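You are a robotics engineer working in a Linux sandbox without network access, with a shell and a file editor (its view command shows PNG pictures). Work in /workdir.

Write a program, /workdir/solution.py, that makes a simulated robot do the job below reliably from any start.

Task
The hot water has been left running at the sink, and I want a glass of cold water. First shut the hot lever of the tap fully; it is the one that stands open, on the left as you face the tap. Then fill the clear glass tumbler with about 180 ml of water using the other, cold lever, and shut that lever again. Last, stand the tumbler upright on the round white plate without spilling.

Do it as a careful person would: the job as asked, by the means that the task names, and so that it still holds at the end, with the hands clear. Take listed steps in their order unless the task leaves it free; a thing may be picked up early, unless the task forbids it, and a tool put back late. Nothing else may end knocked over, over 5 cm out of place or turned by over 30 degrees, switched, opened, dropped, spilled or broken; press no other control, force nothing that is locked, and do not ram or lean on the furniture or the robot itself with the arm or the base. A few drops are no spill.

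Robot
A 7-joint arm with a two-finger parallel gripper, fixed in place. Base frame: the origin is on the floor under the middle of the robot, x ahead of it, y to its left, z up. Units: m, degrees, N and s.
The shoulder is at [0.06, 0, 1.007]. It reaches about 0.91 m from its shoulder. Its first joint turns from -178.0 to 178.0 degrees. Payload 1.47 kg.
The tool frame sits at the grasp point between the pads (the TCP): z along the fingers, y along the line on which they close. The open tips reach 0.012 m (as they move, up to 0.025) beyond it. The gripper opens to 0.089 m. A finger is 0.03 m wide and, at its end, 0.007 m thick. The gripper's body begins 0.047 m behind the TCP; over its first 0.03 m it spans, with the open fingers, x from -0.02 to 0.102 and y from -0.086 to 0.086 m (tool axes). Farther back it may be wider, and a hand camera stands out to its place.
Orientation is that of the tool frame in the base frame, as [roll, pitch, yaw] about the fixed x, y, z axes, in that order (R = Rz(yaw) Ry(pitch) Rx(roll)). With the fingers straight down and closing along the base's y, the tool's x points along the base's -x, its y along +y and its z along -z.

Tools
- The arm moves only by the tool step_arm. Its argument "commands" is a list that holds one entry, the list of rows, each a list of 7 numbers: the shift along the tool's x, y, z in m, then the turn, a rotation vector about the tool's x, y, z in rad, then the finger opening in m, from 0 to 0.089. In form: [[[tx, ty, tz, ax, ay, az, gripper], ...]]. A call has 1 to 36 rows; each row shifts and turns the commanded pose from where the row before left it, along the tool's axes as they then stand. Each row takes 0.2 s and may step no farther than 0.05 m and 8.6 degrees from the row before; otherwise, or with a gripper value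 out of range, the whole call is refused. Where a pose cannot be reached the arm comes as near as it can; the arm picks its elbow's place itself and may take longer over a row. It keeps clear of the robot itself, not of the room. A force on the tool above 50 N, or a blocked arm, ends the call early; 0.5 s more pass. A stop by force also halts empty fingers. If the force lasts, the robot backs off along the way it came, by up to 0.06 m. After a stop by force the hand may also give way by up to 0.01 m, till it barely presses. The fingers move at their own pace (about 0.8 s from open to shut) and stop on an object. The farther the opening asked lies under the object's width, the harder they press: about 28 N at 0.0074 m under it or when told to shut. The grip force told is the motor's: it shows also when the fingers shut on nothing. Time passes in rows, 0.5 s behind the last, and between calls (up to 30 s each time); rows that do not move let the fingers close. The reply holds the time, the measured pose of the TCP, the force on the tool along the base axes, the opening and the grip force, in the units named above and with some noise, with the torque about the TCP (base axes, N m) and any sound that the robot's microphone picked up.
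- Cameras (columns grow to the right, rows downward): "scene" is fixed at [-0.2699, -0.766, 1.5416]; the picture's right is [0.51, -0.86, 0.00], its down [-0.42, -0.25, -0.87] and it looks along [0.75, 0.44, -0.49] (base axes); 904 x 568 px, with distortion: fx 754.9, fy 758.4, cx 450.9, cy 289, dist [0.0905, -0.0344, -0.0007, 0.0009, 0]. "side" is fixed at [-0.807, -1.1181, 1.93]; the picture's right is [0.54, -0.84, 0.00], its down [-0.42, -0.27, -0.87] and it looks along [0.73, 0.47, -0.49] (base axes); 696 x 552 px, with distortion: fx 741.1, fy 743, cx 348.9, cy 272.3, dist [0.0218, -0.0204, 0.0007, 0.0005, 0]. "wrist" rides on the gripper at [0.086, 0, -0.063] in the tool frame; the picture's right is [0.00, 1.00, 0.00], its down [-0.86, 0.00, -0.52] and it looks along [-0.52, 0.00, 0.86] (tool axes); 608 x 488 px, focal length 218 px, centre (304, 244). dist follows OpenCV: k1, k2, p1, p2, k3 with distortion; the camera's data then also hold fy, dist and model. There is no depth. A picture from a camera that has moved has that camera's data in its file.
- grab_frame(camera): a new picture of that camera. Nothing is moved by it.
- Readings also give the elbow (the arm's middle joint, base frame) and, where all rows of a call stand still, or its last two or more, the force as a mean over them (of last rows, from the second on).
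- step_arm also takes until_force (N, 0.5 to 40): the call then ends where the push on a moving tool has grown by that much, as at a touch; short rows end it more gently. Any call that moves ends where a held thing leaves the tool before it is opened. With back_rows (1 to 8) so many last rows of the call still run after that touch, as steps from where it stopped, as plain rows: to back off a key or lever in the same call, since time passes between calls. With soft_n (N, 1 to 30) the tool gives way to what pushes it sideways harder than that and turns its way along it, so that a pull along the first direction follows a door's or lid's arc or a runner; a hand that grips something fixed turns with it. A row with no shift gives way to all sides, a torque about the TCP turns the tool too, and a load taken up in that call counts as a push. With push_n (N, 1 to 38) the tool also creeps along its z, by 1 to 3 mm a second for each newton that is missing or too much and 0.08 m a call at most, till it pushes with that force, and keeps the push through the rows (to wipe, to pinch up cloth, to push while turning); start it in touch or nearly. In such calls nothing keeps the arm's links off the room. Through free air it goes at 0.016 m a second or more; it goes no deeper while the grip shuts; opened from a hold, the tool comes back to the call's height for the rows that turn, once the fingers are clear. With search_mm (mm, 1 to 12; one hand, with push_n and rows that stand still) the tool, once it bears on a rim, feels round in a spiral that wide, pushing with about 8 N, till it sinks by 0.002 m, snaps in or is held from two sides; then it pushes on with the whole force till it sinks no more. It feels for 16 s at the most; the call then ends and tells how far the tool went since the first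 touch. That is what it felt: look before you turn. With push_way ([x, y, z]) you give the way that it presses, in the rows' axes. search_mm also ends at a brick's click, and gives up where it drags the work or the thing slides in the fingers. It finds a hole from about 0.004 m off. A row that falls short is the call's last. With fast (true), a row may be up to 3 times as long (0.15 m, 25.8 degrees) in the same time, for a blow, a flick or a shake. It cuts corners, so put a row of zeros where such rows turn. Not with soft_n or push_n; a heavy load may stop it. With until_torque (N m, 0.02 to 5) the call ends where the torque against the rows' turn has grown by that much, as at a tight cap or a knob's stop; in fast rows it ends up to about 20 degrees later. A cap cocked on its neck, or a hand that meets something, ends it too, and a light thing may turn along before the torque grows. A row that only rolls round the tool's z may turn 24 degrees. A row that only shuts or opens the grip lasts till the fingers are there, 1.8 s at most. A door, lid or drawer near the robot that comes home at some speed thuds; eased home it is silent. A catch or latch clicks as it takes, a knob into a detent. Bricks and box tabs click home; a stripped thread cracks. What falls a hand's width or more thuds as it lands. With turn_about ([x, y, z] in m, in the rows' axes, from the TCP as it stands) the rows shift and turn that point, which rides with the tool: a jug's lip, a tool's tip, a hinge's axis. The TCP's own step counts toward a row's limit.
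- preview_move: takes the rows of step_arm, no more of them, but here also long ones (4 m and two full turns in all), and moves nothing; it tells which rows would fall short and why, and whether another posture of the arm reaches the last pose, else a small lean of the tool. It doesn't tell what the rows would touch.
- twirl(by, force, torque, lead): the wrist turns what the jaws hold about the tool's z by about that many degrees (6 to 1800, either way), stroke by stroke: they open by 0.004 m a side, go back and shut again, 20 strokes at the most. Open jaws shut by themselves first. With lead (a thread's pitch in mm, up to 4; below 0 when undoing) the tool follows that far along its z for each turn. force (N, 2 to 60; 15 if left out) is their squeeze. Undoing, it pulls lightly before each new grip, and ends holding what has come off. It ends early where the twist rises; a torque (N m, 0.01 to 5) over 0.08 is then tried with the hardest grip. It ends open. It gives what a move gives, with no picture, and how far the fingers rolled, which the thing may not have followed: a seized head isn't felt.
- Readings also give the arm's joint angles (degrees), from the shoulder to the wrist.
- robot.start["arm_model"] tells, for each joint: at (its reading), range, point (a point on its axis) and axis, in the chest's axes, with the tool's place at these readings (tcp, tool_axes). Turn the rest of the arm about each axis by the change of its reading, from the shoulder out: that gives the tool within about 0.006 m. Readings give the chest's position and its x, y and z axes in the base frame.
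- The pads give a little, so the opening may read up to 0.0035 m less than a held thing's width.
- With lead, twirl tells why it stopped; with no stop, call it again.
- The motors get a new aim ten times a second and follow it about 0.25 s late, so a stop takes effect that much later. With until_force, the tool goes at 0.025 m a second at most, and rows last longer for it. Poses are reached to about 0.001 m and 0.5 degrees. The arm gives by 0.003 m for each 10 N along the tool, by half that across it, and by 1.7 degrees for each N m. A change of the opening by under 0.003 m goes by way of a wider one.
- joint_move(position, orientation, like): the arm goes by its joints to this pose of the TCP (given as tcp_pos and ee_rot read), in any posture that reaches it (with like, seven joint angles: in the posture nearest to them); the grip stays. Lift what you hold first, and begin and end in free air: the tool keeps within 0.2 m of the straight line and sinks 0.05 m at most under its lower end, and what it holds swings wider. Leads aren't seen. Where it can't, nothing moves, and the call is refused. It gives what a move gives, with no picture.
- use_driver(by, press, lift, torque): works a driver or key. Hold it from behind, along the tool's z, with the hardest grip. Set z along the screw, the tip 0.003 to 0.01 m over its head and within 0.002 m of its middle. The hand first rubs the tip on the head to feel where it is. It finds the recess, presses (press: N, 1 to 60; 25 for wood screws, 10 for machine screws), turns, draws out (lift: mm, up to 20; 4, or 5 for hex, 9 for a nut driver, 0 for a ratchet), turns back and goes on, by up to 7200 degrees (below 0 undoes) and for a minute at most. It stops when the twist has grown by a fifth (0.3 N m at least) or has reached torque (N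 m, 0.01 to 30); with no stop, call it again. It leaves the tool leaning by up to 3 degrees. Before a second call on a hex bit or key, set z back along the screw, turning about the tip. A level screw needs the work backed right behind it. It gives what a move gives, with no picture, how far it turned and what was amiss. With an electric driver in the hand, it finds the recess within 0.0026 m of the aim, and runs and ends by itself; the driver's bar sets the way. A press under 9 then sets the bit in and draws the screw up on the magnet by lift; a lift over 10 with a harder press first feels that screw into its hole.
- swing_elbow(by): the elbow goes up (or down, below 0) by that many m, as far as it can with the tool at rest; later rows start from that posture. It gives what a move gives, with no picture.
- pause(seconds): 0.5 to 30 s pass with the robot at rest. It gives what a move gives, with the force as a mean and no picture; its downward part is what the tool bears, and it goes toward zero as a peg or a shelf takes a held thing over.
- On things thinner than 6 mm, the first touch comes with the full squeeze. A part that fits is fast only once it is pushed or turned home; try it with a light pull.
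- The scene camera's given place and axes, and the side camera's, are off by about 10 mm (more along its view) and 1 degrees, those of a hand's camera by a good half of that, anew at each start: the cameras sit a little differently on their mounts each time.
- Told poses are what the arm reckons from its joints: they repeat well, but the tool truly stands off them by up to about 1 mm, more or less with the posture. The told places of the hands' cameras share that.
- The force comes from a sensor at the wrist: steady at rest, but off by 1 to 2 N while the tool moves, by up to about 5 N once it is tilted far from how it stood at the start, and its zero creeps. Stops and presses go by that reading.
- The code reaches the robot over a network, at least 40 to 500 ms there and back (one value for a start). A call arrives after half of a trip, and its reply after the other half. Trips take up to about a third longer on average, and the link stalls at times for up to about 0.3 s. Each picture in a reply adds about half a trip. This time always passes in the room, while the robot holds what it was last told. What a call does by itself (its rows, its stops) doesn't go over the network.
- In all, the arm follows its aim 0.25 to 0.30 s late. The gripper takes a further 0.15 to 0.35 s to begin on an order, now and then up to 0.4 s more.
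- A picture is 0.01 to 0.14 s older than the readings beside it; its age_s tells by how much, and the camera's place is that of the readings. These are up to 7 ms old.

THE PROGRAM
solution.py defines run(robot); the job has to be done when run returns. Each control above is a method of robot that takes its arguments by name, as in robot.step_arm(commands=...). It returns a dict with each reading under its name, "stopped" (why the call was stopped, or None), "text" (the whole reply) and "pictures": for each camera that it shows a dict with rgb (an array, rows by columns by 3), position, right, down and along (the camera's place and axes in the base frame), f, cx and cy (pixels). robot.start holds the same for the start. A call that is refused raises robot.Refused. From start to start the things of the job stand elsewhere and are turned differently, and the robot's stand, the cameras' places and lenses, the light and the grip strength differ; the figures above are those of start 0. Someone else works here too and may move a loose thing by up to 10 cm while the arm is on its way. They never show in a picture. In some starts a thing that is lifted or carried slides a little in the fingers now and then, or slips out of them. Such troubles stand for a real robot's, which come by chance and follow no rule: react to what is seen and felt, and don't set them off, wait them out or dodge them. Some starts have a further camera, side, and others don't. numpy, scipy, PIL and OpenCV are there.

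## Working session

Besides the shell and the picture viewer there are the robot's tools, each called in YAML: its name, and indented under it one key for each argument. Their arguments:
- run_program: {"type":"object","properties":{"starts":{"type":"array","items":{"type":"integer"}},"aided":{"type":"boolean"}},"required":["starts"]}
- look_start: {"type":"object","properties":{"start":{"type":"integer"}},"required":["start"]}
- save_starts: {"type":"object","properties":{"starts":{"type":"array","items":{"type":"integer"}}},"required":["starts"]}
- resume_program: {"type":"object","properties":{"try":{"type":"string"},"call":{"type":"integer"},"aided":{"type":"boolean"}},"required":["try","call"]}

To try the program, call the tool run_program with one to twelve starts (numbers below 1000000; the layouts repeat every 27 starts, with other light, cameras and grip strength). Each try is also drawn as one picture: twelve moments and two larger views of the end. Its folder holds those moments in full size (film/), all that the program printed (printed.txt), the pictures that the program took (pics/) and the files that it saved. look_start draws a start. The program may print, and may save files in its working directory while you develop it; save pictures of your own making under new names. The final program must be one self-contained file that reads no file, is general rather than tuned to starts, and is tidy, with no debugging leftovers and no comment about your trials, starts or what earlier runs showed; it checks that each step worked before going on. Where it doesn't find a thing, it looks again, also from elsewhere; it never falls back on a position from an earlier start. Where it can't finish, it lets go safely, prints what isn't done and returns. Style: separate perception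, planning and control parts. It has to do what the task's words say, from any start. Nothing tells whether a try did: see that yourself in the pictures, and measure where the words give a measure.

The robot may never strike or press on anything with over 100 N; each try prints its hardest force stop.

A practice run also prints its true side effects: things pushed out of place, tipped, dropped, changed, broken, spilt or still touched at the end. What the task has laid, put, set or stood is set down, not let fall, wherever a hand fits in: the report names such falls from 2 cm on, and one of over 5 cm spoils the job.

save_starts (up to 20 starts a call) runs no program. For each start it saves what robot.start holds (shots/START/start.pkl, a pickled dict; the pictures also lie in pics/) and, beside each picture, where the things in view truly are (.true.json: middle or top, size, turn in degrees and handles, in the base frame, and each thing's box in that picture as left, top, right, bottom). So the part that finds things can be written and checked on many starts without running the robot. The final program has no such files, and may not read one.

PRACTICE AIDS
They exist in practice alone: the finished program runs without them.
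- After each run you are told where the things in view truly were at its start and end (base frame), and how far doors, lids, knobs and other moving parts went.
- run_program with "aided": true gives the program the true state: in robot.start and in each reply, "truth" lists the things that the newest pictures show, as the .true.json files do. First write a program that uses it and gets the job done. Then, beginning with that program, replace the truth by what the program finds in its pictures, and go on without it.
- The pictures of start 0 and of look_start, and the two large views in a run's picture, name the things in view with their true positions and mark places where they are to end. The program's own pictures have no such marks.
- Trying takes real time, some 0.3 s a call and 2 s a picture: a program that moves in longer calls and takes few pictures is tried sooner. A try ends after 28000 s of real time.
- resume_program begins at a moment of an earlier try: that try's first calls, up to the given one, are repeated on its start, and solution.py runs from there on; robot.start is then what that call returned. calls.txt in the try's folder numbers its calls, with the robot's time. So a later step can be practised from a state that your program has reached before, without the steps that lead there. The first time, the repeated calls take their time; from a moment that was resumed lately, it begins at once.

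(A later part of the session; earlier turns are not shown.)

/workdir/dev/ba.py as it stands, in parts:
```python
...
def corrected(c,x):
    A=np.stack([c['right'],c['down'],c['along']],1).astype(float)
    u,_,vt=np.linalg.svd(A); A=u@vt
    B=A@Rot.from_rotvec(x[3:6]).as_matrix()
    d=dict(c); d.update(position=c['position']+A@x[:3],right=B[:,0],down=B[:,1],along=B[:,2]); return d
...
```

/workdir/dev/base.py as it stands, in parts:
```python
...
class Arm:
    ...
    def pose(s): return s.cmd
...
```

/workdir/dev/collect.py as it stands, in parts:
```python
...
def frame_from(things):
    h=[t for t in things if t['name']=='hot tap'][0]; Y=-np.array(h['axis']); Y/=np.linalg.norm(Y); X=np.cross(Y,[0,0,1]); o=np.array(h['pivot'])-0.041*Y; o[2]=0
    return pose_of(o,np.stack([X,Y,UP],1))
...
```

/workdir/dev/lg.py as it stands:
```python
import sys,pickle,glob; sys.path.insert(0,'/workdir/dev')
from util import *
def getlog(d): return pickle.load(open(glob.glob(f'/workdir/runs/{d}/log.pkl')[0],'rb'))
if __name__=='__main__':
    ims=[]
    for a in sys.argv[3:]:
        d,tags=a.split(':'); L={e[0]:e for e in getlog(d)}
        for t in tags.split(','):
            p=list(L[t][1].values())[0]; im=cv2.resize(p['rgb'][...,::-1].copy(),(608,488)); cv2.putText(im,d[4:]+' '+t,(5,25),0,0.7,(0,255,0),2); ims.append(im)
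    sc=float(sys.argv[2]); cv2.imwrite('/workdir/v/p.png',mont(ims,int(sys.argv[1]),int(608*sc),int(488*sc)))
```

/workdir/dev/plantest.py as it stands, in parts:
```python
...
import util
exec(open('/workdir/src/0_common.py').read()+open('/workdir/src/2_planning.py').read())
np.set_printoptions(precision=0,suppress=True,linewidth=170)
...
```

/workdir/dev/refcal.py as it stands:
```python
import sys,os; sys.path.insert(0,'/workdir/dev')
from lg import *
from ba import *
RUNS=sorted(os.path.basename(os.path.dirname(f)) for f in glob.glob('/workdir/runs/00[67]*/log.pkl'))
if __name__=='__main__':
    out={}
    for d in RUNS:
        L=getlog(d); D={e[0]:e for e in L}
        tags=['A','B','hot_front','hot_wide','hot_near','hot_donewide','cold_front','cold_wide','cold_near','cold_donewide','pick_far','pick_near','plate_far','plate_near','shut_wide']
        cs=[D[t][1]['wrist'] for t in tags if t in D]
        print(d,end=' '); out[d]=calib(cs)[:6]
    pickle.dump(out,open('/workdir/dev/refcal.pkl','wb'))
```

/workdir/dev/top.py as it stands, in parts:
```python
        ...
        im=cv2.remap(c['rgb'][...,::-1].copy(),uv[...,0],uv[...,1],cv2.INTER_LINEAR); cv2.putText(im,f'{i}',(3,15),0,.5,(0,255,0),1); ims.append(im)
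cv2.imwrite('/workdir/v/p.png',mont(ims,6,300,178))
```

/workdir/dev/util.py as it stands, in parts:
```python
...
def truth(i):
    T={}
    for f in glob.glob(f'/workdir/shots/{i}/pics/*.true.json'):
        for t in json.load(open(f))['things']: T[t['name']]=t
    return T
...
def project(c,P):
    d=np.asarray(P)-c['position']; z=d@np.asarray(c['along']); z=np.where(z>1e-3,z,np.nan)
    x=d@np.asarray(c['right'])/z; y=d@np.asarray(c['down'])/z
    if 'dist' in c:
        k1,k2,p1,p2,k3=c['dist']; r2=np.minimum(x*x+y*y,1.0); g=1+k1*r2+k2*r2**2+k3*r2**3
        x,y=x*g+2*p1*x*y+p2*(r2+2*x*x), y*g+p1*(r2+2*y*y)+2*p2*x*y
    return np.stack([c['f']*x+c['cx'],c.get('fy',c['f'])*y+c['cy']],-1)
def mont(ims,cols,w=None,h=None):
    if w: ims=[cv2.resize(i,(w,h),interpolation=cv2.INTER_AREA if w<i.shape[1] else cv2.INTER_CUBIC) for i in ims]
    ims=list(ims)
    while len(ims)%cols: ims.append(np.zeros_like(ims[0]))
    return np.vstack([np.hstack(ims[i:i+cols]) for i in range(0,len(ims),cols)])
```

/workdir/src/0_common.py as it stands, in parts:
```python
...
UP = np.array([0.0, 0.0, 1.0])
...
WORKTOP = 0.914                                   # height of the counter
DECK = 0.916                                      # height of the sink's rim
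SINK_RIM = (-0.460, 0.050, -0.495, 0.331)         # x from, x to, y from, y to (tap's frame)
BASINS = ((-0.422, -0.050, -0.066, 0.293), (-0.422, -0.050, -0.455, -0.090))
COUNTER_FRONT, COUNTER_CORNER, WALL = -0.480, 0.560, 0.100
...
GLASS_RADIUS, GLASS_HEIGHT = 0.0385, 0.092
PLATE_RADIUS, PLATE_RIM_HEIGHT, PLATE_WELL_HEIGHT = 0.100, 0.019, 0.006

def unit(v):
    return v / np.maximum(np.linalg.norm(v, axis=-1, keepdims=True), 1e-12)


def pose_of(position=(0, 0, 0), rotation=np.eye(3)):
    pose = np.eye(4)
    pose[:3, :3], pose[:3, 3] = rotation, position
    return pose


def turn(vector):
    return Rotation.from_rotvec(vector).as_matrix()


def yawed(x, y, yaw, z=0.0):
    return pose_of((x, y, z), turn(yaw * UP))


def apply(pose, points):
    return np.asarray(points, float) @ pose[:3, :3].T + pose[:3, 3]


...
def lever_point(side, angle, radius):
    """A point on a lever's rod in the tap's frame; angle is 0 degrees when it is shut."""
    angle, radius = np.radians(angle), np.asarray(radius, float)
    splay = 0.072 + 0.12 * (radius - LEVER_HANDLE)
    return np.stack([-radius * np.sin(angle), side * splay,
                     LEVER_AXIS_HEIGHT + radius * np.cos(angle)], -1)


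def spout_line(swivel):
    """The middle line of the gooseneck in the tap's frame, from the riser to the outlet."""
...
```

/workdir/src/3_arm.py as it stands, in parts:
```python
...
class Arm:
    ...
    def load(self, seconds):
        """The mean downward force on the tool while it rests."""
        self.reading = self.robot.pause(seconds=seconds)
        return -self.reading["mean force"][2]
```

```bash
cd /workdir; cat > dev/avg.py <<'EOF'
import sys; sys.path.insert(0,'/workdir/dev')
from refcal import *
cal=pickle.load(open('/workdir/dev/refcal.pkl','rb'))
X,Y=np.meshgrid(np.arange(.12,-.54,-.0006),np.arange(.62,-.52,-.0006),indexing='ij')
acc=np.zeros(X.shape+(3,),np.float32); n=np.zeros(X.shape,np.float32)
for d in RUNS:
    L=getlog(d); D={e[0]:e for e in L}; M=frame_from({t['name']:t for t in L[0][2]})
    P=tf(M,np.stack([X,Y,np.full_like(X,.915)],-1))
    for t in ('A','hot_front','cold_front','B'):
        c=corrected(D[t][1]['wrist'],cal[d]); uv=np.nan_to_num(project(c,P),nan=-1).astype(np.float32)
        im=c['rgb'][...,::-1].astype(np.float32); im/=np.median(im)/128
        r=cv2.remap(im,uv[...,0],uv[...,1],cv2.INTER_CUBIC); ok=(uv[...,0]>1)&(uv[...,0]<606)&(uv[...,1]>1)&((uv[...,1]<270)|((t=='A')&(uv[...,1]<400)&(r.max(-1)>50)))
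        acc+=r*ok[...,None]; n+=ok
im=np.clip(acc/np.maximum(n,1)[...,None],0,255).astype(np.uint8)
for y in np.arange(-.5,.61,.05):
    u=int((.62-y)/.0006); cv2.line(im,(u,0),(u,10),(0,255,0),1); cv2.putText(im,f'{y:.2f}',(u-15,24),0,.4,(0,255,0),1)
for x in np.arange(-.5,.11,.05):
    v=int((.12-x)/.0006); cv2.line(im,(0,v),(10,v),(0,255,0),1); cv2.putText(im,f'{x:.2f}',(12,v+4),0,.4,(0,255,0),1)
cv2.imwrite('/workdir/v/p.png',im)
EOF
python3 dev/avg.py
```

```text
(no output)
```

View /workdir/v/p.png

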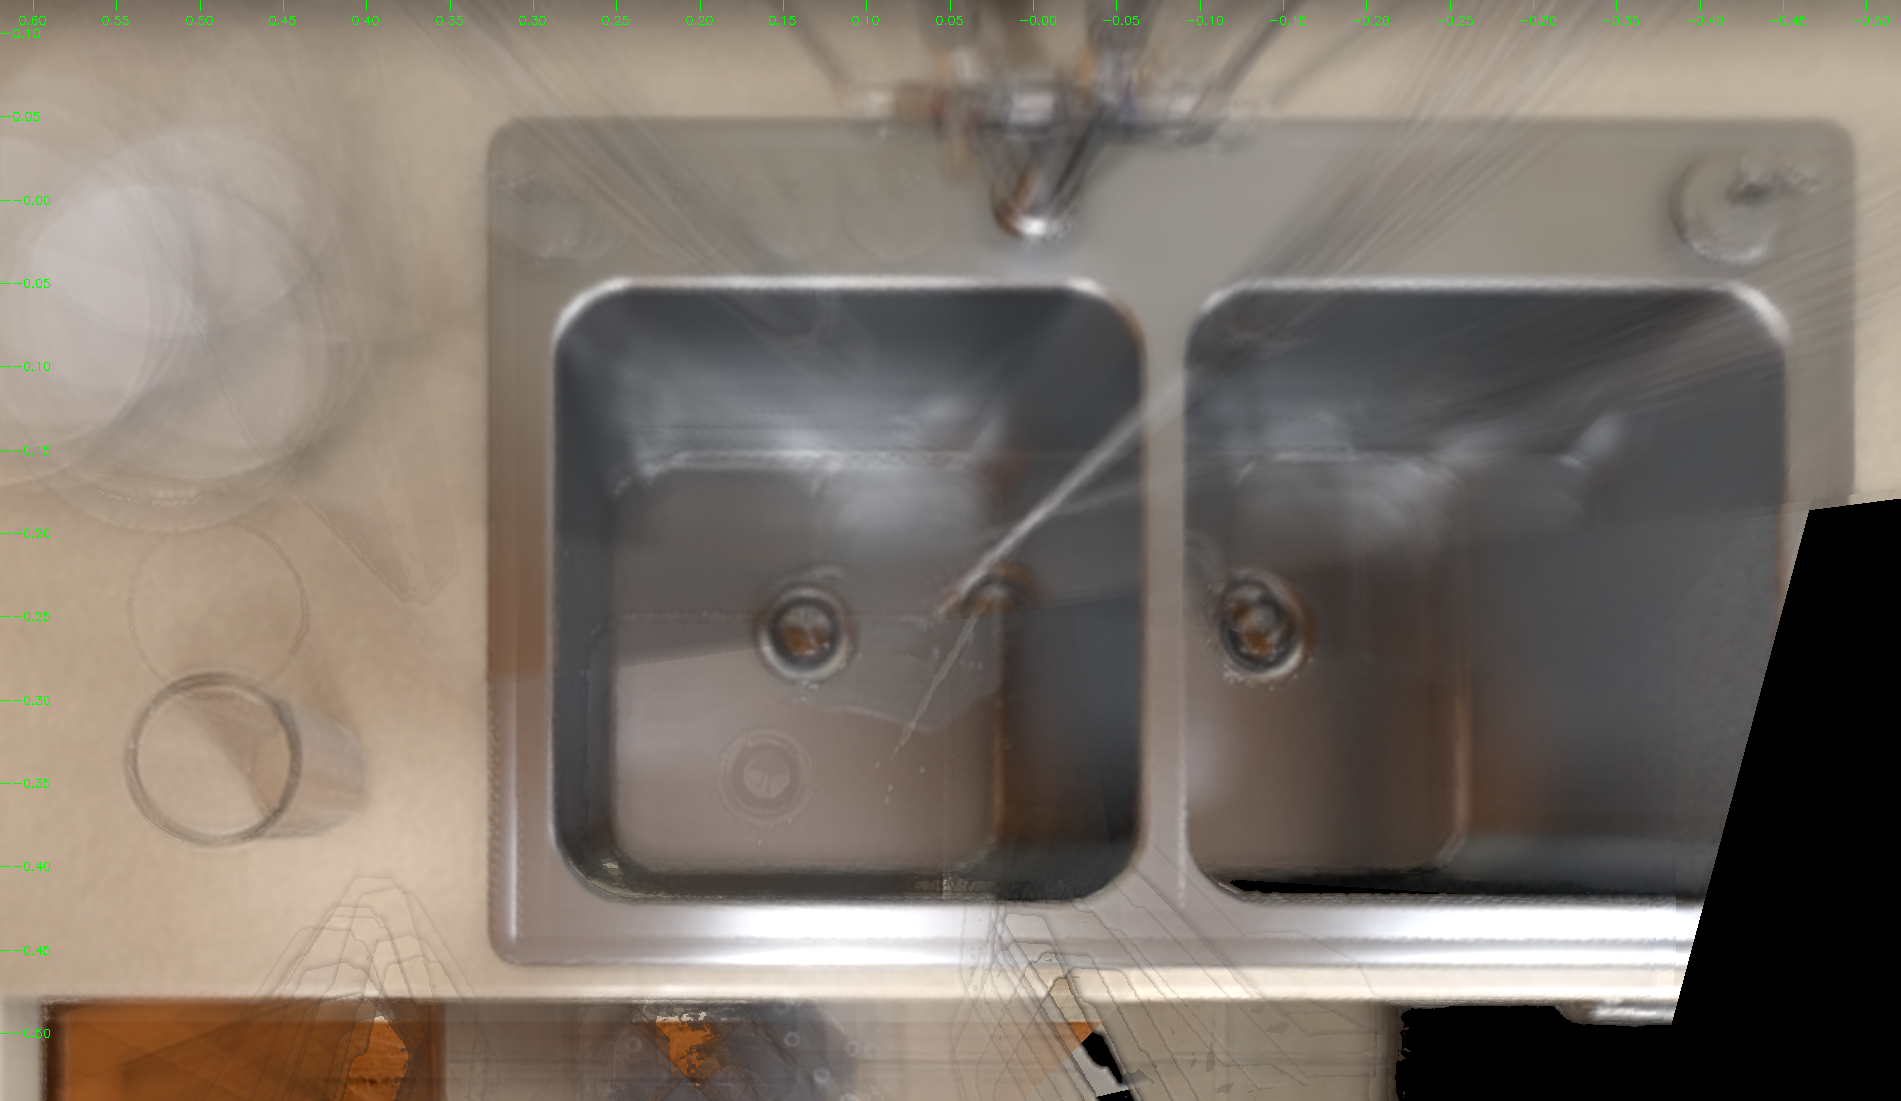

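```bash
cd /workdir; python3 - <<'EOF'
import sys; sys.path.insert(0,'/workdir/dev')
from lg import *
np.set_printoptions(precision=4,suppress=True,linewidth=200)
for d in ('007_start5','007_start9','007_start0'):
    o=[]
    for e in getlog(d):
        if 'wrist' not in e[1]: continue
        c=e[1]['wrist']; s=e[3]; R=Rot.from_euler('xyz',s['ee_rot'],degrees=True).as_matrix()
        o.append(np.r_[(np.array(c['position'])-s['tcp_pos'])@R,np.array(c['along'])@R,np.array(c['right'])@R])
    o=np.array(o); print(d,'\n',o[0],'\n',o[1:].mean(0),'\n',o[1:].std(0))
for d in sorted(glob.glob('runs/00[67]*')):
    t=open(d+'/printed.txt').read().split('\n'); ml=[round(float(l.split()[1])) for l in t if l.startswith('ML')]
    L=getlog(d[5:]); ang=[x['now'] for e in L if e[0]=='fill0' for x in e[2] if x['name']=='cold tap']
    D={}
    for l in t:
        if l.startswith(('tare','weigh')): D.setdefault(l.split()[0],[]).append(eval(l.split('F ')[1].split(' T')[0])[2])
    w=[round(a-b,2) for a,b in zip(D['tare'],D['weigh'])]
    print(d,ang,ml,np.diff([0]+ml),w,round((w[-1]-w[0])*102))
EOF
```

```text
007_start5 
 [ 0.0879  0.0011 -0.0627 -0.517  -0.0007  0.856  -0.0006  1.      0.0004] 
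 [ 0.088  -0.0003 -0.0619 -0.5178  0.0003  0.8555  0.0002  1.     -0.0003] 
 [0.0002 0.0005 0.0003 0.0004 0.0008 0.0003 0.0006 0.     0.0008]
007_start9 
 [ 0.0869  0.0002 -0.0634 -0.5171  0.0003  0.8558  0.0003  1.     -0.0002] 
 [ 0.0862 -0.0001 -0.0638 -0.5173 -0.0007  0.8558 -0.001   1.      0.0002] 
 [0.0002 0.0005 0.0002 0.0008 0.0005 0.0005 0.0004 0.     0.0006]
007_start0 
 [ 0.0864 -0.0009 -0.0636 -0.5172 -0.0008  0.8558  0.0008  1.      0.0014] 
 [ 0.0864  0.0007 -0.0635 -0.5166  0.0006  0.8562  0.0011  1.      0.    ] 
 [0.0002 0.0002 0.0005 0.0008 0.0006 0.0005 0.0006 0.     0.0007]
runs/006_start16 [25.3] [69, 134, 188] [69 65 54] [2.85, 4.49] 167
runs/006_start3 [22.4] [44, 94, 135, 182] [44 50 41 47] [2.7, 4.37] 170
runs/007_start0 [24.3] [69, 126, 186] [69 57 60] [2.57, 4.46] 193
runs/007_start11 [22.0] [70, 94, 160, 191] [70 24 66 31] [2.87, 4.66] 183
runs/007_start13 [23.7] [74, 125, 152, 217] [74 51 27 65] [2.6, 4.68] 212
runs/007_start2 [24.1] [] [] [2.66] 0
runs/007_start20 [20.2] [63, 75, 157, 182] [63 12 82 25] [2.79, 4.57] 182
runs/007_start22 [27.2] [65, 121, 173] [65 56 52] [2.67, 4.52] 189
runs/007_start24 [20.7] [51, 99, 119, 184] [51 48 20 65] [2.63, 4.39] 180
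runs/007_start5 [20.8] [-3, -9, -15, -13, -18, -13] [-3 -6 -6  2 -5  5] [2.77, 0.08] -274
runs/007_start7 [17.0] [32, 46, 66, 144, 153, 235] [32 14 20 78  9 82] [2.65, 0.51] -218
runs/007_start9 [17.5] [55, 91, 115, 142, 176] [55 36 24 27 34] [2.62, 4.55] 197
```

```bash
cd /workdir
python3 - <<'EOF'
import re
s=open('/workdir/src/0_common.py').read()
s=s.replace("SINK_RIM = (-0.460, 0.050, -0.495, 0.331) ","SINK_RIM = (-0.459, 0.050, -0.493, 0.327) ")
s=s.replace("((-0.422, -0.050, -0.066, 0.293), (-0.422, -0.050, -0.455, -0.090))","((-0.421, -0.055, -0.066, 0.288), (-0.421, -0.055, -0.453, -0.092))")
s=s.replace("0.100, 0.019, 0.006","0.099, 0.020, 0.006")
open('/workdir/src/0_common.py','w').write(s)
EOF
cat > src/1_perception.py <<'EOF'
# ======================================================================================
# Perception
# ======================================================================================

class View:
    """A picture and its camera. For the hand's camera also the tool's pose and opening."""

    def __init__(self, picture, tool=None, opening=None):
        self.lens, self.tool, self.opening = picture, tool, opening
        smooth = cv2.GaussianBlur(picture["rgb"].astype(np.float32), (0, 0), 0.6)
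        self.image = np.log(smooth + 0.15 * smooth.mean())      # contrasts, whatever the light
        axes = np.stack([picture["right"], picture["down"], picture["along"]], 1)
        self.told = pose_of(picture["position"], Rotation.from_matrix(axes).as_matrix())
        self.remount(np.eye(4))

    def remount(self, mount):
        """Corrects the camera's told pose, and blanks out the fingers."""
        self.pose = self.told @ mount
        self.clear = np.ones(self.image.shape[:2], np.float32)
        if self.tool is None:
            return
        inner, tip = self.opening / 2 - 0.003, 0.030 - 0.17 * self.opening
        corners = np.array([(x, y, z) for x in (-0.018, 0.018) for y, z in (
            (inner, tip), (inner + 0.013, tip), (inner + 0.028, tip - 0.045),
            (inner - 0.003, tip - 0.045), (inner + 0.045, -0.05))])
        for side in (1, -1):
            pixels = self.project(apply(self.tool, corners * (1, side, 1)))
            cv2.fillConvexPoly(self.clear, cv2.convexHull(pixels.astype(np.int32)), 0)
        self.clear[int(self.project(apply(self.tool, (0.03, 0, -0.048)))[1]):] = 0

    def project(self, points, pose=None):
        """The pixels of points; far off the picture for those behind the camera."""
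        x, y, z = np.moveaxis(apply(np.linalg.inv(self.pose if pose is None else pose), points),
                              -1, 0)
        x, y = x / np.maximum(z, 1e-6), y / np.maximum(z, 1e-6)
        if "dist" in self.lens:
            k1, k2, p1, p2, k3 = self.lens["dist"]
            r2 = np.minimum(x * x + y * y, 1.0)
            gain = 1 + r2 * (k1 + r2 * (k2 + r2 * k3))
            x, y = (x * gain + 2 * p1 * x * y + p2 * (r2 + 2 * x * x),
                    y * gain + 2 * p2 * x * y + p1 * (r2 + 2 * y * y))
        lens = self.lens
        pixels = [lens["f"] * x + lens["cx"], lens.get("fy", lens["f"]) * y + lens["cy"]]
        return np.clip(np.stack(pixels, -1), -1e4, 1e4)

    def sample(self, pixels):
        """The colours at pixels, and whether these show the room rather than the hand."""
        shape = pixels.shape[:-1]
        grid = pixels.reshape(shape[0], -1, 2).astype(np.float32)
        colours = cv2.remap(self.image, grid, None, cv2.INTER_LINEAR,
                            borderMode=cv2.BORDER_REPLICATE)
        clear = cv2.remap(self.clear, grid, None, cv2.INTER_LINEAR)
        return colours.reshape(*shape, 3), clear.reshape(shape) > 0.99

    def from_above(self, frame, xs, ys, height):
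        """The picture redrawn on a level grid (rows along x) of a frame."""
        x, y = np.meshgrid(xs, ys, indexing="ij")
        return self.sample(self.project(apply(frame, np.stack([x, y, 0 * x + height], -1))))

    def profiles(self, outline, reach):
        """Colours across an outline, from its outside to its inside.

        Gives the outline's pixels, its normals in the picture, the offsets along these,
        the colours there, and which profiles are in clear view.
        """
        pixels = self.project(outline.points)
        along = unit(self.project(outline.points + 1e-4 * outline.along) - pixels)
        inward = self.project(outline.points + 1e-4 * outline.inward) - pixels
        normals = unit(inward - np.sum(inward * along, 1, keepdims=True) * along)
        offsets = np.arange(-reach - 2, reach + 2.1, 0.5)
        colours, clear = self.sample(
            pixels[:, None, None] + offsets[:, None, None] * normals[:, None, None]
            + np.arange(-2, 3)[:, None] * along[:, None, None])
        return pixels, normals, offsets, colours.mean(2), clear.all((1, 2))

    def trace(self, outline, reach, response, masked=True):
        """Where an outline's edge really lies in the picture, within reach (pixels)."""
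        pixels, normals, offsets, colours, clear = self.profiles(outline, reach)
        strength = response(colours)
        near = np.where(np.abs(offsets) <= reach, np.exp(-0.5 * (offsets / reach) ** 2), 0)
        best = np.clip(np.argmax(strength * near, 1), 1, len(offsets) - 2)
        before, peak, after = (strength[np.arange(len(best)), best + i] for i in (-1, 0, 1))
        between = np.clip(0.5 * (before - after) / np.minimum(before - 2 * peak + after, -1e-6),
                          -1, 1)
        shifts = offsets[best] + 0.5 * between
        weights = np.clip(peak / 0.04, 0, 1) * (clear | (not masked))
        return Trace(pixels + shifts[:, None] * normals, normals, weights)


@dataclass
class Outline:
    """Points on an edge, with its direction and the direction to its inside."""
    points: np.ndarray
    along: np.ndarray
    inward: np.ndarray

    def placed(self, pose):
        rotation = pose[:3, :3].T
        return Outline(apply(pose, self.points), self.along @ rotation, self.inward @ rotation)

    def __add__(self, other):
        return Outline(np.vstack([self.points, other.points]), np.vstack([self.along, other.along]),
                       np.vstack([self.inward, other.inward]))


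@dataclass
class Trace:
    """Pixels found on an edge, its normals there, and how distinct it is (0 to 1)."""
    pixels: np.ndarray
    normals: np.ndarray
    weights: np.ndarray

    def misses(self, pixels):
        return self.weights * np.sum((pixels - self.pixels) * self.normals, 1)

    def support(self, pixels, within=1.0):
        """The share of the outline that lies on a distinct edge."""
        close = np.abs(np.sum((pixels - self.pixels) * self.normals, 1)) < within
        return np.mean(self.weights * close)


def slope(profiles):
    return 2 * gaussian_filter1d(profiles, 1.2, axis=1, order=1)


def darker_inside(colours):
    return -slope(colours.mean(2))


def whiter_inside(colours):
    return slope(colours[..., 2])


def any_change(colours):
    return np.linalg.norm(slope(colours), axis=2) / np.sqrt(3)


def dark_line(colours):
    return 8 * gaussian_filter1d(colours.mean(2), 2.2, axis=1, order=2)


def segment(start, end, inward, count):
    points = np.linspace(start, end, count)
    return Outline(points, np.tile(unit(points[-1] - points[0]), (count, 1)),
                   np.tile(np.array(inward, float), (count, 1)))


def circle(radius, height, count=72, first=0.0, last=360.0, centre=(0, 0)):
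    angles = np.radians(first + (last - first) * (np.arange(count) + 0.5) / count)
    outward = np.stack([np.cos(angles), np.sin(angles), 0 * angles], 1)
    return Outline((*centre, height) + radius * outward, np.cross(UP, outward), -outward)


def rounded_box(box, corner, height, spacing=0.012):
    x0, x1, y0, y1 = np.add(box, (corner, -corner, corner, -corner))
    centres = np.array([(x1, y1), (x0, y1), (x0, y0), (x1, y0), (x1, y1)])
    parts = []
    for quarter, (here, there) in enumerate(zip(centres, centres[1:])):
        parts.append(circle(corner, height, int(1.6 * corner / spacing),
                            90 * quarter, 90 * quarter + 90, here))
        outward = turn(np.pi / 2 * quarter * UP)[:, 1]
        parts.append(segment((*here, height) + corner * outward,
                             (*there, height) + corner * outward, -outward,
                             int(np.linalg.norm(there - here) / spacing)))
    return sum(parts[1:], parts[0])


def finger_outline(opening):
    """The edges of the open fingers that the hand's camera sees against the room."""
    parts = []
    for side in (1, -1):
        pad, back = side * opening / 2, side * (opening / 2 + 0.007)
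        parts += [segment((0.010, pad, 0.012), (-0.009, pad, 0.012), (0, side, 0), 10),
                  segment((-0.014, pad, 0.006), (-0.014, pad, -0.018), (0, side, 0), 10),
                  segment((0.015, back, 0.010), (0.015, back, 0.002), (0, -side, 0), 5),
                  segment((0.015, pad + side * 0.0025, 0.012),
                          (0.015, back - side * 0.002, 0.012), (0, 0, -1), 3)]
    return sum(parts[1:], parts[0])


BASIN_EDGES = rounded_box(BASINS[0], 0.05, WORKTOP) + rounded_box(BASINS[1], 0.05, WORKTOP)
RIM_EDGE = rounded_box(SINK_RIM, 0.02, WORKTOP)
COUNTER_EDGE = segment((COUNTER_FRONT, SINK_RIM[2], WORKTOP),
                       (COUNTER_FRONT, COUNTER_CORNER, WORKTOP), (-1, 0, 0), 80)


def find_sink(views):
    """The tap's frame to a centimetre or two, and how well the sink's outline fits (0 to 1).

    The pictures are laid on the counter's plane and the outline is tried everywhere.
    """
    cell, half = 0.006, 110
    xs, ys = np.arange(-0.9, 1.8, cell), np.arange(-1.8, 1.8, cell)
    slopes, seen = 0, 0
    for view in views:
        colours, clear = view.from_above(np.eye(4), xs, ys, WORKTOP)
        shade = cv2.GaussianBlur(colours.mean(2), (0, 0), 1.0)
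        clear = cv2.erode(clear.astype(np.float32), np.ones((5, 5)))
        gradient = np.stack(np.gradient(shade), -1) * clear[..., None]
        slopes = slopes + gradient / (np.linalg.norm(gradient, axis=-1, keepdims=True) + 0.04)
        seen = seen + clear
    slopes = cv2.GaussianBlur(slopes / np.sqrt(np.maximum(seen, 1))[..., None], (0, 0), 1.2)
    best = (-np.inf, None)
    for yaw in np.radians(np.arange(-90, 90.1, 2.0)):
        outline = (BASIN_EDGES + RIM_EDGE + COUNTER_EDGE).placed(yawed(0, 0, yaw))
        template = np.zeros((2 * half + 31, 2 * half + 31, 2), np.float32)
        rows, columns = np.round(outline.points[:, :2] / cell).astype(int).T + half + 15
        np.add.at(template, (rows, columns), -outline.inward[:, :2] / len(rows))
        scores = cv2.matchTemplate(slopes.astype(np.float32), template, cv2.TM_CCORR)
        row, column = np.unravel_index(np.argmax(scores), scores.shape)
        if scores[row, column] > best[0]:
            best = scores[row, column], yawed(xs[row + half + 15], ys[column + half + 15], yaw)
    return best[1], best[0]


def fit_sink(views, tap, mount, reaches):
    """Refines the tap's frame and the hand camera's mount together.

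    The sink's edges and the fingers' have to fit in all the hand's pictures. Also gives the
    share of the basins' visible edges that fit.
    """
    def unpack(x):
        return tap @ yawed(*x[:3]), pose_of(x[3:6], turn(x[6:9]))

    spread = np.r_[0.05, 0.05, 0.1, np.full(3, 0.008), np.full(3, 0.012)]
    x = np.r_[0, 0, 0, mount[:3, 3], Rotation.from_matrix(mount[:3, :3]).as_rotvec()]
    for reach in reaches:
        frame, mount = unpack(x)
        room_edges, hand_edges = [], []
        for view in views:
            view.remount(mount)
            for outline, response in ((BASIN_EDGES, darker_inside), (RIM_EDGE, any_change)):
                room_edges.append((view, outline, view.trace(outline.placed(frame), reach, response)))
            if view.opening > 0.087:
                fingers = finger_outline(view.opening).placed(view.tool)
                hand_edges.append((view, fingers, view.trace(fingers, 2 * reach, darker_inside, False)))

        def misses(x):
            frame, mount = unpack(x)
            return np.concatenate(
                [trace.misses(view.project(apply(frame, outline.points), view.told @ mount))
                 for view, outline, trace in room_edges]
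                + [0.5 * trace.misses(view.project(outline.points, view.told @ mount))
                   for view, outline, trace in hand_edges] + [x / spread])

        x = least_squares(misses, x, loss="cauchy", f_scale=reach / 4, x_scale=spread,
                          max_nfev=8).x
    frame, mount = unpack(x)
    for view in views:
        view.remount(mount)
    basins = [(trace.support(view.project(apply(frame, outline.points)), 1.5),
               np.mean(trace.weights > 0)) for view, outline, trace in room_edges[::2]]
    return frame, mount, np.divide(*np.sum(basins, 0))
EOF
cat > dev/lib.py <<'EOF'
import sys; sys.path.insert(0,'/workdir/dev')
from refcal import getlog,RUNS,load,truth,frame_from,mont,pickle,glob
for f in ('0_common','1_perception','2_planning'): exec(open(f'/workdir/src/{f}.py').read())
np.set_printoptions(precision=4,suppress=True,linewidth=200)
CAL=pickle.load(open('/workdir/dev/refcal.pkl','rb'))
def toolof(r): return pose_of(r['tcp_pos'],Rotation.from_euler('xyz',r['ee_rot'],degrees=True).as_matrix())
def viewof(e,mount=None):
    v=View(e[1]['wrist'],toolof(e[3]),e[3]['gripper_width'])
    if mount is not None: v.remount(mount)
    v.truth={t['name']:t for t in e[2]}; v.tag=e[0]; v.reading=e[3]
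    return v
def refmount(d): x=CAL[d]; return pose_of(x[:3],turn(x[3:6]))
def vec(M): return np.r_[M[:3,3]*1000,np.degrees(Rotation.from_matrix(M[:3,:3]).as_rotvec())].round(2)
def run_of(d):
    L=getlog(d); return {e[0]:e for e in L},frame_from({t['name']:t for t in L[0][2]})
def draw(v,pts,scale=2,col=(0,255,0),im=None):
    if im is None: im=cv2.resize(v.lens['rgb'][...,::-1].copy(),None,fx=scale,fy=scale,interpolation=cv2.INTER_CUBIC)
    for p in pts: cv2.circle(im,tuple(np.round((p+.5)*scale-.5).astype(int).tolist()),1,col,-1)
    return im
EOF
cat > dev/t_coarse.py <<'EOF'
from lib import *
import time
for i in range(40):
    s=load(i); M=frame_from(truth(i)); t=time.time()
    V={k:View(p,toolof(s),s['gripper_width']) if k=='wrist' else View(p) for k,p in s['pictures'].items()}
    o=[]
    for ks in (('scene','wrist'),('wrist',)):
        F,sc=find_sink([V[k] for k in ks]); o+= [vec(np.linalg.inv(M)@F)[[0,1,5]].round(),round(float(sc),3)]
    print(i,*o,round(time.time()-t,1))
EOF
cd dev; python3 t_coarse.py
```

```text
0 [23.  1. -1.] 0.223 [2. 5. 1.] 0.222 2.1
1 [ 3. -7.  0.] 0.36 [ 3. -1.  0.] 0.266 2.1
2 [-3. 15.  0.] 0.319 [3. 9. 0.] 0.307 2.1
3 [-10.  10.  -1.] 0.355 [-10.  18.  -1.] 0.238 2.1
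4 [-1.  5.  0.] 0.581 [-1.  5.  0.] 0.409 2.2
5 [-6.  6.  1.] 0.39 [-11.   2.  -1.] 0.344 2.3
6 [26. -4.  1.] 0.261 [-16.  -4.  -1.] 0.182 2.3
7 [26. -4.  1.] 0.356 [-4.  9.  1.] 0.309 2.2
8 [ 6. -9.  1.] 0.439 [ 2. -5.  1.] 0.306 2.2
9 [-6. 29.  1.] 0.415 [ 6. -1.  1.] 0.344 2.4
10 [  3. -13.   0.] 0.573 [  3. -13.   0.] 0.334 2.4
11 [-10.  -7.   1.] 0.411 [ -6. -11.  -1.] 0.407 2.2
12 [-3. -7.  0.] 0.501 [-3. -7.  0.] 0.392 2.3
13 [-15. -19.   0.] 0.487 [-9. 23.  0.] 0.246 2.3
14 [11. -3.  1.] 0.32 [7. 1. 1.] 0.222 2.2
15 [3. 3. 0.] 0.382 [-3.  3.  0.] 0.424 2.2
16 [10. 20.  1.] 0.249 [ 6. 16.  3.] 0.143 2.2
17 [ 7. -7. -1.] 0.319 [-1. 10.  1.] 0.3 2.2
18 [11. -2. -1.] 0.472 [ 6. 11.  1.] 0.362 2.4
19 [ 2. -5. -1.] 0.251 [-6. -5. -1.] 0.21 2.2
20 [-9. -3.  0.] 0.446 [-9. -3.  0.] 0.336 2.2
21 [-1.  4. -1.] 0.476 [-1.  4.  1.] 0.372 2.2
22 [-23. -13.  -1.] 0.197 [ 2. -5.  1.] 0.171 2.1
23 [-3.  1.  0.] 0.498 [-3.  1.  0.] 0.418 2.3
24 [-23. -18.  -1.] 0.321 [ -2. 334.   1.] 0.186 2.2
25 [-3. 17.  0.] 0.474 [-9. -1.  0.] 0.333 2.2
26 [11.  6.  1.] 0.418 [ 7. 10.  1.] 0.323 2.1
27 [ 6. 16.  3.] 0.305 [-15.   4.  -1.] 0.174 2.1
28 [-3. -1.  0.] 0.216 [-3. -1.  0.] 0.252 2.4
29 [3. 3. 0.] 0.282 [ -9. -39.   0.] 0.204 2.3
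30 [-1. 18.  1.] 0.437 [-1. 18.  1.] 0.391 2.2
31 [-7. -7.  0.] 0.347 [-7. -7.  0.] 0.421 2.1
32 [-11.  11.   1.] 0.241 [-11.   2.  -1.] 0.254 2.0
33 [-16. -12.  -1.] 0.422 [-4. -8. -1.] 0.315 2.1
34 [ 6. 35.  1.] 0.268 [1. 6. 1.] 0.184 2.1
35 [-252. 1090.   89.] 0.165 [-19.  -1.  -1.] 0.153 2.1
36 [2. 4. 1.] 0.325 [2. 4. 1.] 0.303 2.1
37 [-3. -1.  0.] 0.54 [-3. -1.  0.] 0.4 2.2
38 [-14.   6.  -1.] 0.37 [-18.   1.  -1.] 0.308 2.2
39 [-9.  5. -2.] 0.248 [-15.  17.   0.] 0.244 2.2
```

```bash
cd /workdir; python3 - <<'EOF'
s=open('src/1_perception.py').read()
a=s.index('def find_sink'); b=s.index('def fit_sink')
s=s[:a]+'''def find_sink(views):
    """The tap's frame to a few centimetres, and by what factor it beats any other place.

    The pictures are laid on the counter's plane, and the sink's outline is tried wherever
    the robot could face it and reach the tap.
    """
    cell, half = 0.006, 125
    xs, ys = np.arange(-0.8, 1.9, cell), np.arange(-1.8, 1.8, cell)
    slopes, seen = 0, 0
    for view in views:
        colours, clear = view.from_above(np.eye(4), xs, ys, WORKTOP)
        shade = cv2.GaussianBlur(colours.mean(2), (0, 0), 1.0)
        clear = cv2.erode(clear.astype(np.float32), np.ones((5, 5)))
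        gradient = np.stack(np.gradient(shade), -1) * clear[..., None]
        slopes = slopes + gradient / (np.linalg.norm(gradient, axis=-1, keepdims=True) + 0.04)
        seen = seen + clear
    slopes = cv2.GaussianBlur(slopes / np.sqrt(np.maximum(seen, 1))[..., None], (0, 0), 1.5)
    x, y = np.meshgrid(xs[half:-half], ys[half:-half], indexing="ij")
    yaws, scores = np.radians(np.arange(-75, 75.1, 1.5)), []
    for yaw in yaws:
        outline = (BASIN_EDGES + RIM_EDGE + COUNTER_EDGE).placed(yawed(0, 0, yaw))
        template = np.zeros((2 * half + 1, 2 * half + 1, 2), np.float32)
        rows, columns = np.round(outline.points[:, :2] / cell).astype(int).T + half
        np.add.at(template, (rows, columns), -outline.inward[:, :2])
        before_counter = x * np.cos(yaw) + y * np.sin(yaw) > -COUNTER_FRONT
        scores.append(cv2.matchTemplate(slopes.astype(np.float32), template, cv2.TM_CCORR)
                      * (before_counter & (np.hypot(x, y) < 1.1)))
    scores = np.array(scores)
    turned, row, column = np.unravel_index(np.argmax(scores), scores.shape)
    elsewhere = np.hypot(x - x[row, column], y - y[row, column]) > 0.15
    return (yawed(x[row, column], y[row, column], yaws[turned]),
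            scores.max() / max(scores[:, elsewhere].max(), 1e-6))


'''+s[b:]
open('src/1_perception.py','w').write(s)
EOF
cd dev; sed -i "s/(('scene','wrist'),('wrist',))/(('scene','wrist'),list(V))/" t_coarse.py; python3 t_coarse.py
cat > t_fit.py <<'EOF'
from lib import *
import time
for d in RUNS:
    D,M=run_of(d); t=time.time()
    V=[viewof(D[k]) for k in ('start','A','B','hot_front')]
    F,sc=find_sink(V[:3]); e0=vec(np.linalg.inv(M)@F)[[0,1,5]]
    F,m,sup=fit_sink(V,F,np.eye(4),(12,8,5,3,2))
    print(d,e0,round(sc,2),'tap err',vec(np.linalg.inv(M)@F)[[0,1,5]],'mount-ref',vec(m)-vec(refmount(d)),round(sup,2),round(time.time()-t,1))
EOF
python3 t_fit.py
```

```text
0 [26.  4. -0.] 1.178 [13. -1. -0.] 1.268 2.7
1 [ 1. -7.  0.] 1.272 [ 1. 11.  0.] 1.683 2.4
2 [-5. 21.  2.] 1.452 [-23.  15.   0.] 1.688 2.5
3 [-11.  11.  -2.] 1.336 [-3. 11.  0.] 1.283 2.5
4 [3. 5. 0.] 1.647 [3. 5. 0.] 1.586 2.3
5 [-4.  4.  0.] 1.287 [ 1. -1.  0.] 1.505 2.5
6 [25. -5. -0.] 1.497 [-9.  4. -0.] 1.84 2.6
7 [21. -1.  2.] 1.866 [12.  8.  3.] 1.652 2.7
8 [ 9. -6.  2.] 1.63 [ 5. -2.  2.] 1.541 2.8
9 [-4. 23. -0.] 1.566 [ 1. -6. -0.] 1.681 2.8
10 [  1. -13.   0.] 1.793 [-5. -1.  2.] 1.753 2.8
11 [ -7. -10.   0.] 2.136 [-3. -6.  0.] 1.839 2.7
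12 [-5. -7.  0.] 1.783 [1. 5. 2.] 2.003 2.9
13 [-17. -19.   0.] 1.485 [-11.  -7.   0.] 1.5 2.8
14 [ 6. -8. -0.] 1.225 [  1. -13.  -2.] 1.275 3.0
15 [1. 3. 0.] 1.87 [-5.  3.  0.] 1.98 3.0
16 [ 8. 18.  2.] 1.227 [-8. 10. -0.] 2.044 2.7
17 [  6. -14.  -2.] 1.408 [ 6. -6.  0.] 1.304 2.8
18 [ 5.  1. -0.] 1.595 [  9. -21.  -0.] 1.705 2.9
19 [ 5.  6. -0.] 1.288 [ 1.  2. -0.] 1.573 2.7
20 [-11.  -3.   0.] 1.43 [-5.  3.  0.] 1.405 2.7
21 [-3.  6.  0.] 1.496 [1. 1. 0.] 1.411 2.6
22 [-21. -11.  -0.] 1.223 [-8. -6.  2.] 1.606 2.6
23 [-5.  1.  0.] 1.498 [-5.  1.  0.] 1.532 2.8
24 [-25. -19.  -2.] 1.255 [-16. -19.  -2.] 1.217 2.7
25 [-5. 17.  0.] 1.358 [-5. 17.  0.] 1.39 2.7
26 [14. -0. -0.] 1.601 [14. -0. -0.] 1.535 2.8
27 [ 5. 15.  2.] 1.28 [5. 6. 2.] 1.33 2.8
28 [  7. -19.  -3.] 1.274 [-5.  5.  0.] 1.389 2.6
29 [1. 9. 2.] 1.715 [ 1. -3.  0.] 1.533 2.7
30 [-3. 20.  2.] 1.603 [-3. 11.  0.] 1.611 2.7
31 [-9. -7.  0.] 1.542 [-3. -7.  0.] 1.918 2.6
32 [-12.   4.   0.] 1.551 [-16. -26.   0.] 1.546 2.8
33 [-13.  -9.  -2.] 2.017 [ -9. -13.  -2.] 2.024 2.6
34 [ 4. 42.  2.] 1.18 [4. 8. 2.] 1.162 2.6
35 [-254. 1088.   88.] 1.038 [ 5.  6. -0.] 1.768 2.7
36 [ 1. 11.  2.] 1.452 [ 1. 11. -0.] 1.564 2.8
37 [-5. -1.  0.] 1.929 [ 1. -1.  0.] 2.072 2.6
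38 [-20.   3.  -2.] 1.526 [-7.  7.  0.] 1.295 2.5
39 [-5. -1. -3.] 1.206 [ 7. -1.  0.] 1.316 2.5
006_start16 [-4.24 -2.84 -0.  ] 1.85 tap err [2.58 0.56 0.08] mount-ref [-0.73 -1.35  1.19 -0.06  0.08 -0.16] 0.89 1.5
006_start3 [ 1.41 -1.43  0.  ] 1.5 tap err [1.28 1.59 0.  ] mount-ref [ 1.47  0.12  2.01 -0.08 -0.1   0.05] 0.91 1.7
007_start0 [ 4.95  7.77 -0.  ] 1.59 tap err [ 2.09  1.59 -0.01] mount-ref [ 0.37 -1.03  0.54  0.2   0.05  0.  ] 0.89 1.7
007_start11 [-2.83  2.82  0.  ] 1.57 tap err [ 1.89 -0.15 -0.08] mount-ref [-0.56  0.11  1.25 -0.01  0.08  0.03] 0.92 1.6
007_start13 [-5. -1.  0.] 1.34 tap err [-0.17  0.94 -0.01] mount-ref [ 0.61 -0.72  2.36  0.05 -0.03 -0.04] 0.9 1.7
007_start2 [1. 3. 0.] 1.5 tap err [ 2.89  1.57 -0.01] mount-ref [-1.01 -1.51  0.86  0.08  0.02  0.14] 0.91 1.6
007_start20 [1.  3.  1.5] 1.59 tap err [ 1.6  -1.32  0.08] mount-ref [-0.96  3.88  1.56  0.03  0.04 -0.19] 0.86 1.7
007_start22 [ 4.95 -2.13 -0.  ] 1.63 tap err [ 1.17 -2.61 -0.19] mount-ref [-2.47 -1.61  0.54 -0.08  0.11 -0.09] 0.87 1.8
007_start24 [-3.54  2.11 -0.  ] 1.26 tap err [3.05 1.26 0.17] mount-ref [ 0.55 -1.11  1.24  0.03 -0.15 -0.19] 0.85 1.7
007_start5 [0.71 7.77 0.  ] 2.07 tap err [2.49 1.75 0.02] mount-ref [-0.04 -0.37  0.54 -0.15  0.03 -0.04] 0.93 1.6
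007_start7 [-0.71  3.52 -0.  ] 1.81 tap err [1.52 1.38 0.06] mount-ref [-0.25 -3.8   3.24 -0.1  -0.07  0.14] 0.88 1.7
007_start9 [ 0.71  2.11 -0.  ] 1.66 tap err [-0.65 -0.75 -0.14] mount-ref [ 0.35 -1.74  0.14 -0.1   0.14  0.07] 0.91 1.7
```

```bash
cd /workdir/dev; cat > t_ov.py <<'EOF'
from lib import *
d=sys.argv[1]; D,M=run_of(d)
V=[viewof(D[k]) for k in ('start','A','B','hot_front')]
F,sc=find_sink(V[:3]); F,m,sup=fit_sink(V,F,np.eye(4),(12,8,5,3,2))
ims=[]
for v in V[1:2]+[viewof(D['cold_wide'],m)]:
    im=draw(v,v.project(apply(F,(BASIN_EDGES+RIM_EDGE).points)),3)
    if v.opening>.08: draw(v,v.project(apply(v.tool,finger_outline(v.opening).points)),3,(0,0,255),im)
    draw(v,v.project(apply(F,spout_line(0))),3,(255,0,0),im)
    for s in (1,-1): draw(v,v.project(apply(F,lever_point(s,v.truth['hot tap']['now'] if s>0 else 0,np.linspace(0,.086,12)))),3,(255,255,0),im)
    cs,_=cv2.findContours(cv2.resize(v.clear.astype(np.uint8),None,fx=3,fy=3,interpolation=0),cv2.RETR_LIST,cv2.CHAIN_APPROX_SIMPLE); cv2.drawContours(im,cs,-1,(0,255,255),1)
    ims.append(im[50:1400,200:1700])
cv2.imwrite('/workdir/v/p.png',cv2.resize(np.hstack(ims),None,fx=.66,fy=.66,interpolation=cv2.INTER_AREA))
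EOF
python3 t_ov.py 007_start20
```

```text
(no output)
```

View /workdir/v/p.png

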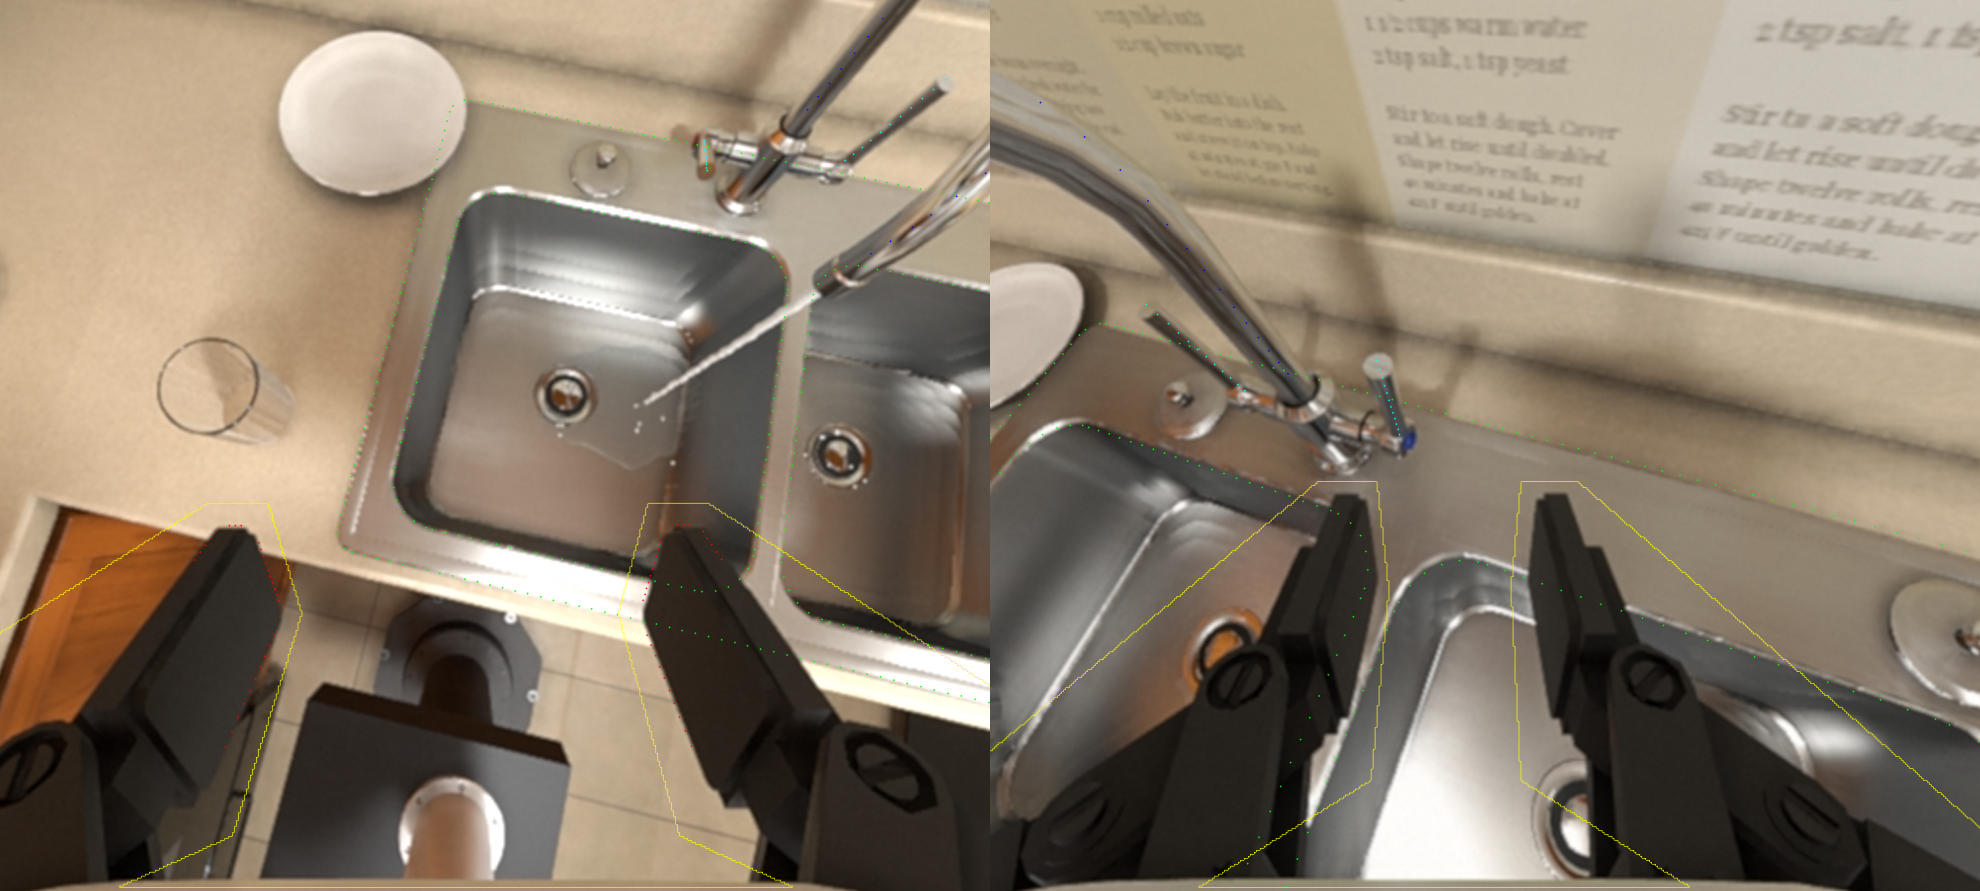

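```bash
cd /workdir/dev; python3 - <<'EOF'
from lib import *
ims=[]
for d in ('007_start20','007_start13','007_start9'):
    D,M=run_of(d)
    for t in ('pick_near','fill0','fill3','plate_over'):
        v=viewof(D[t],refmount(d)); c=v.project(np.array(v.truth['tumbler']['centre'])+[0,0,.035]).astype(int)
        im=cv2.copyMakeBorder(v.lens['rgb'][...,::-1],150,150,150,150,0)[c[1]+15:c[1]+285,c[0]+15:c[0]+285]
        ims.append(cv2.resize(im,(486,486),interpolation=cv2.INTER_CUBIC))
cv2.imwrite('/workdir/v/p.png',mont(ims,4))
EOF
```

```text
(no output)
```

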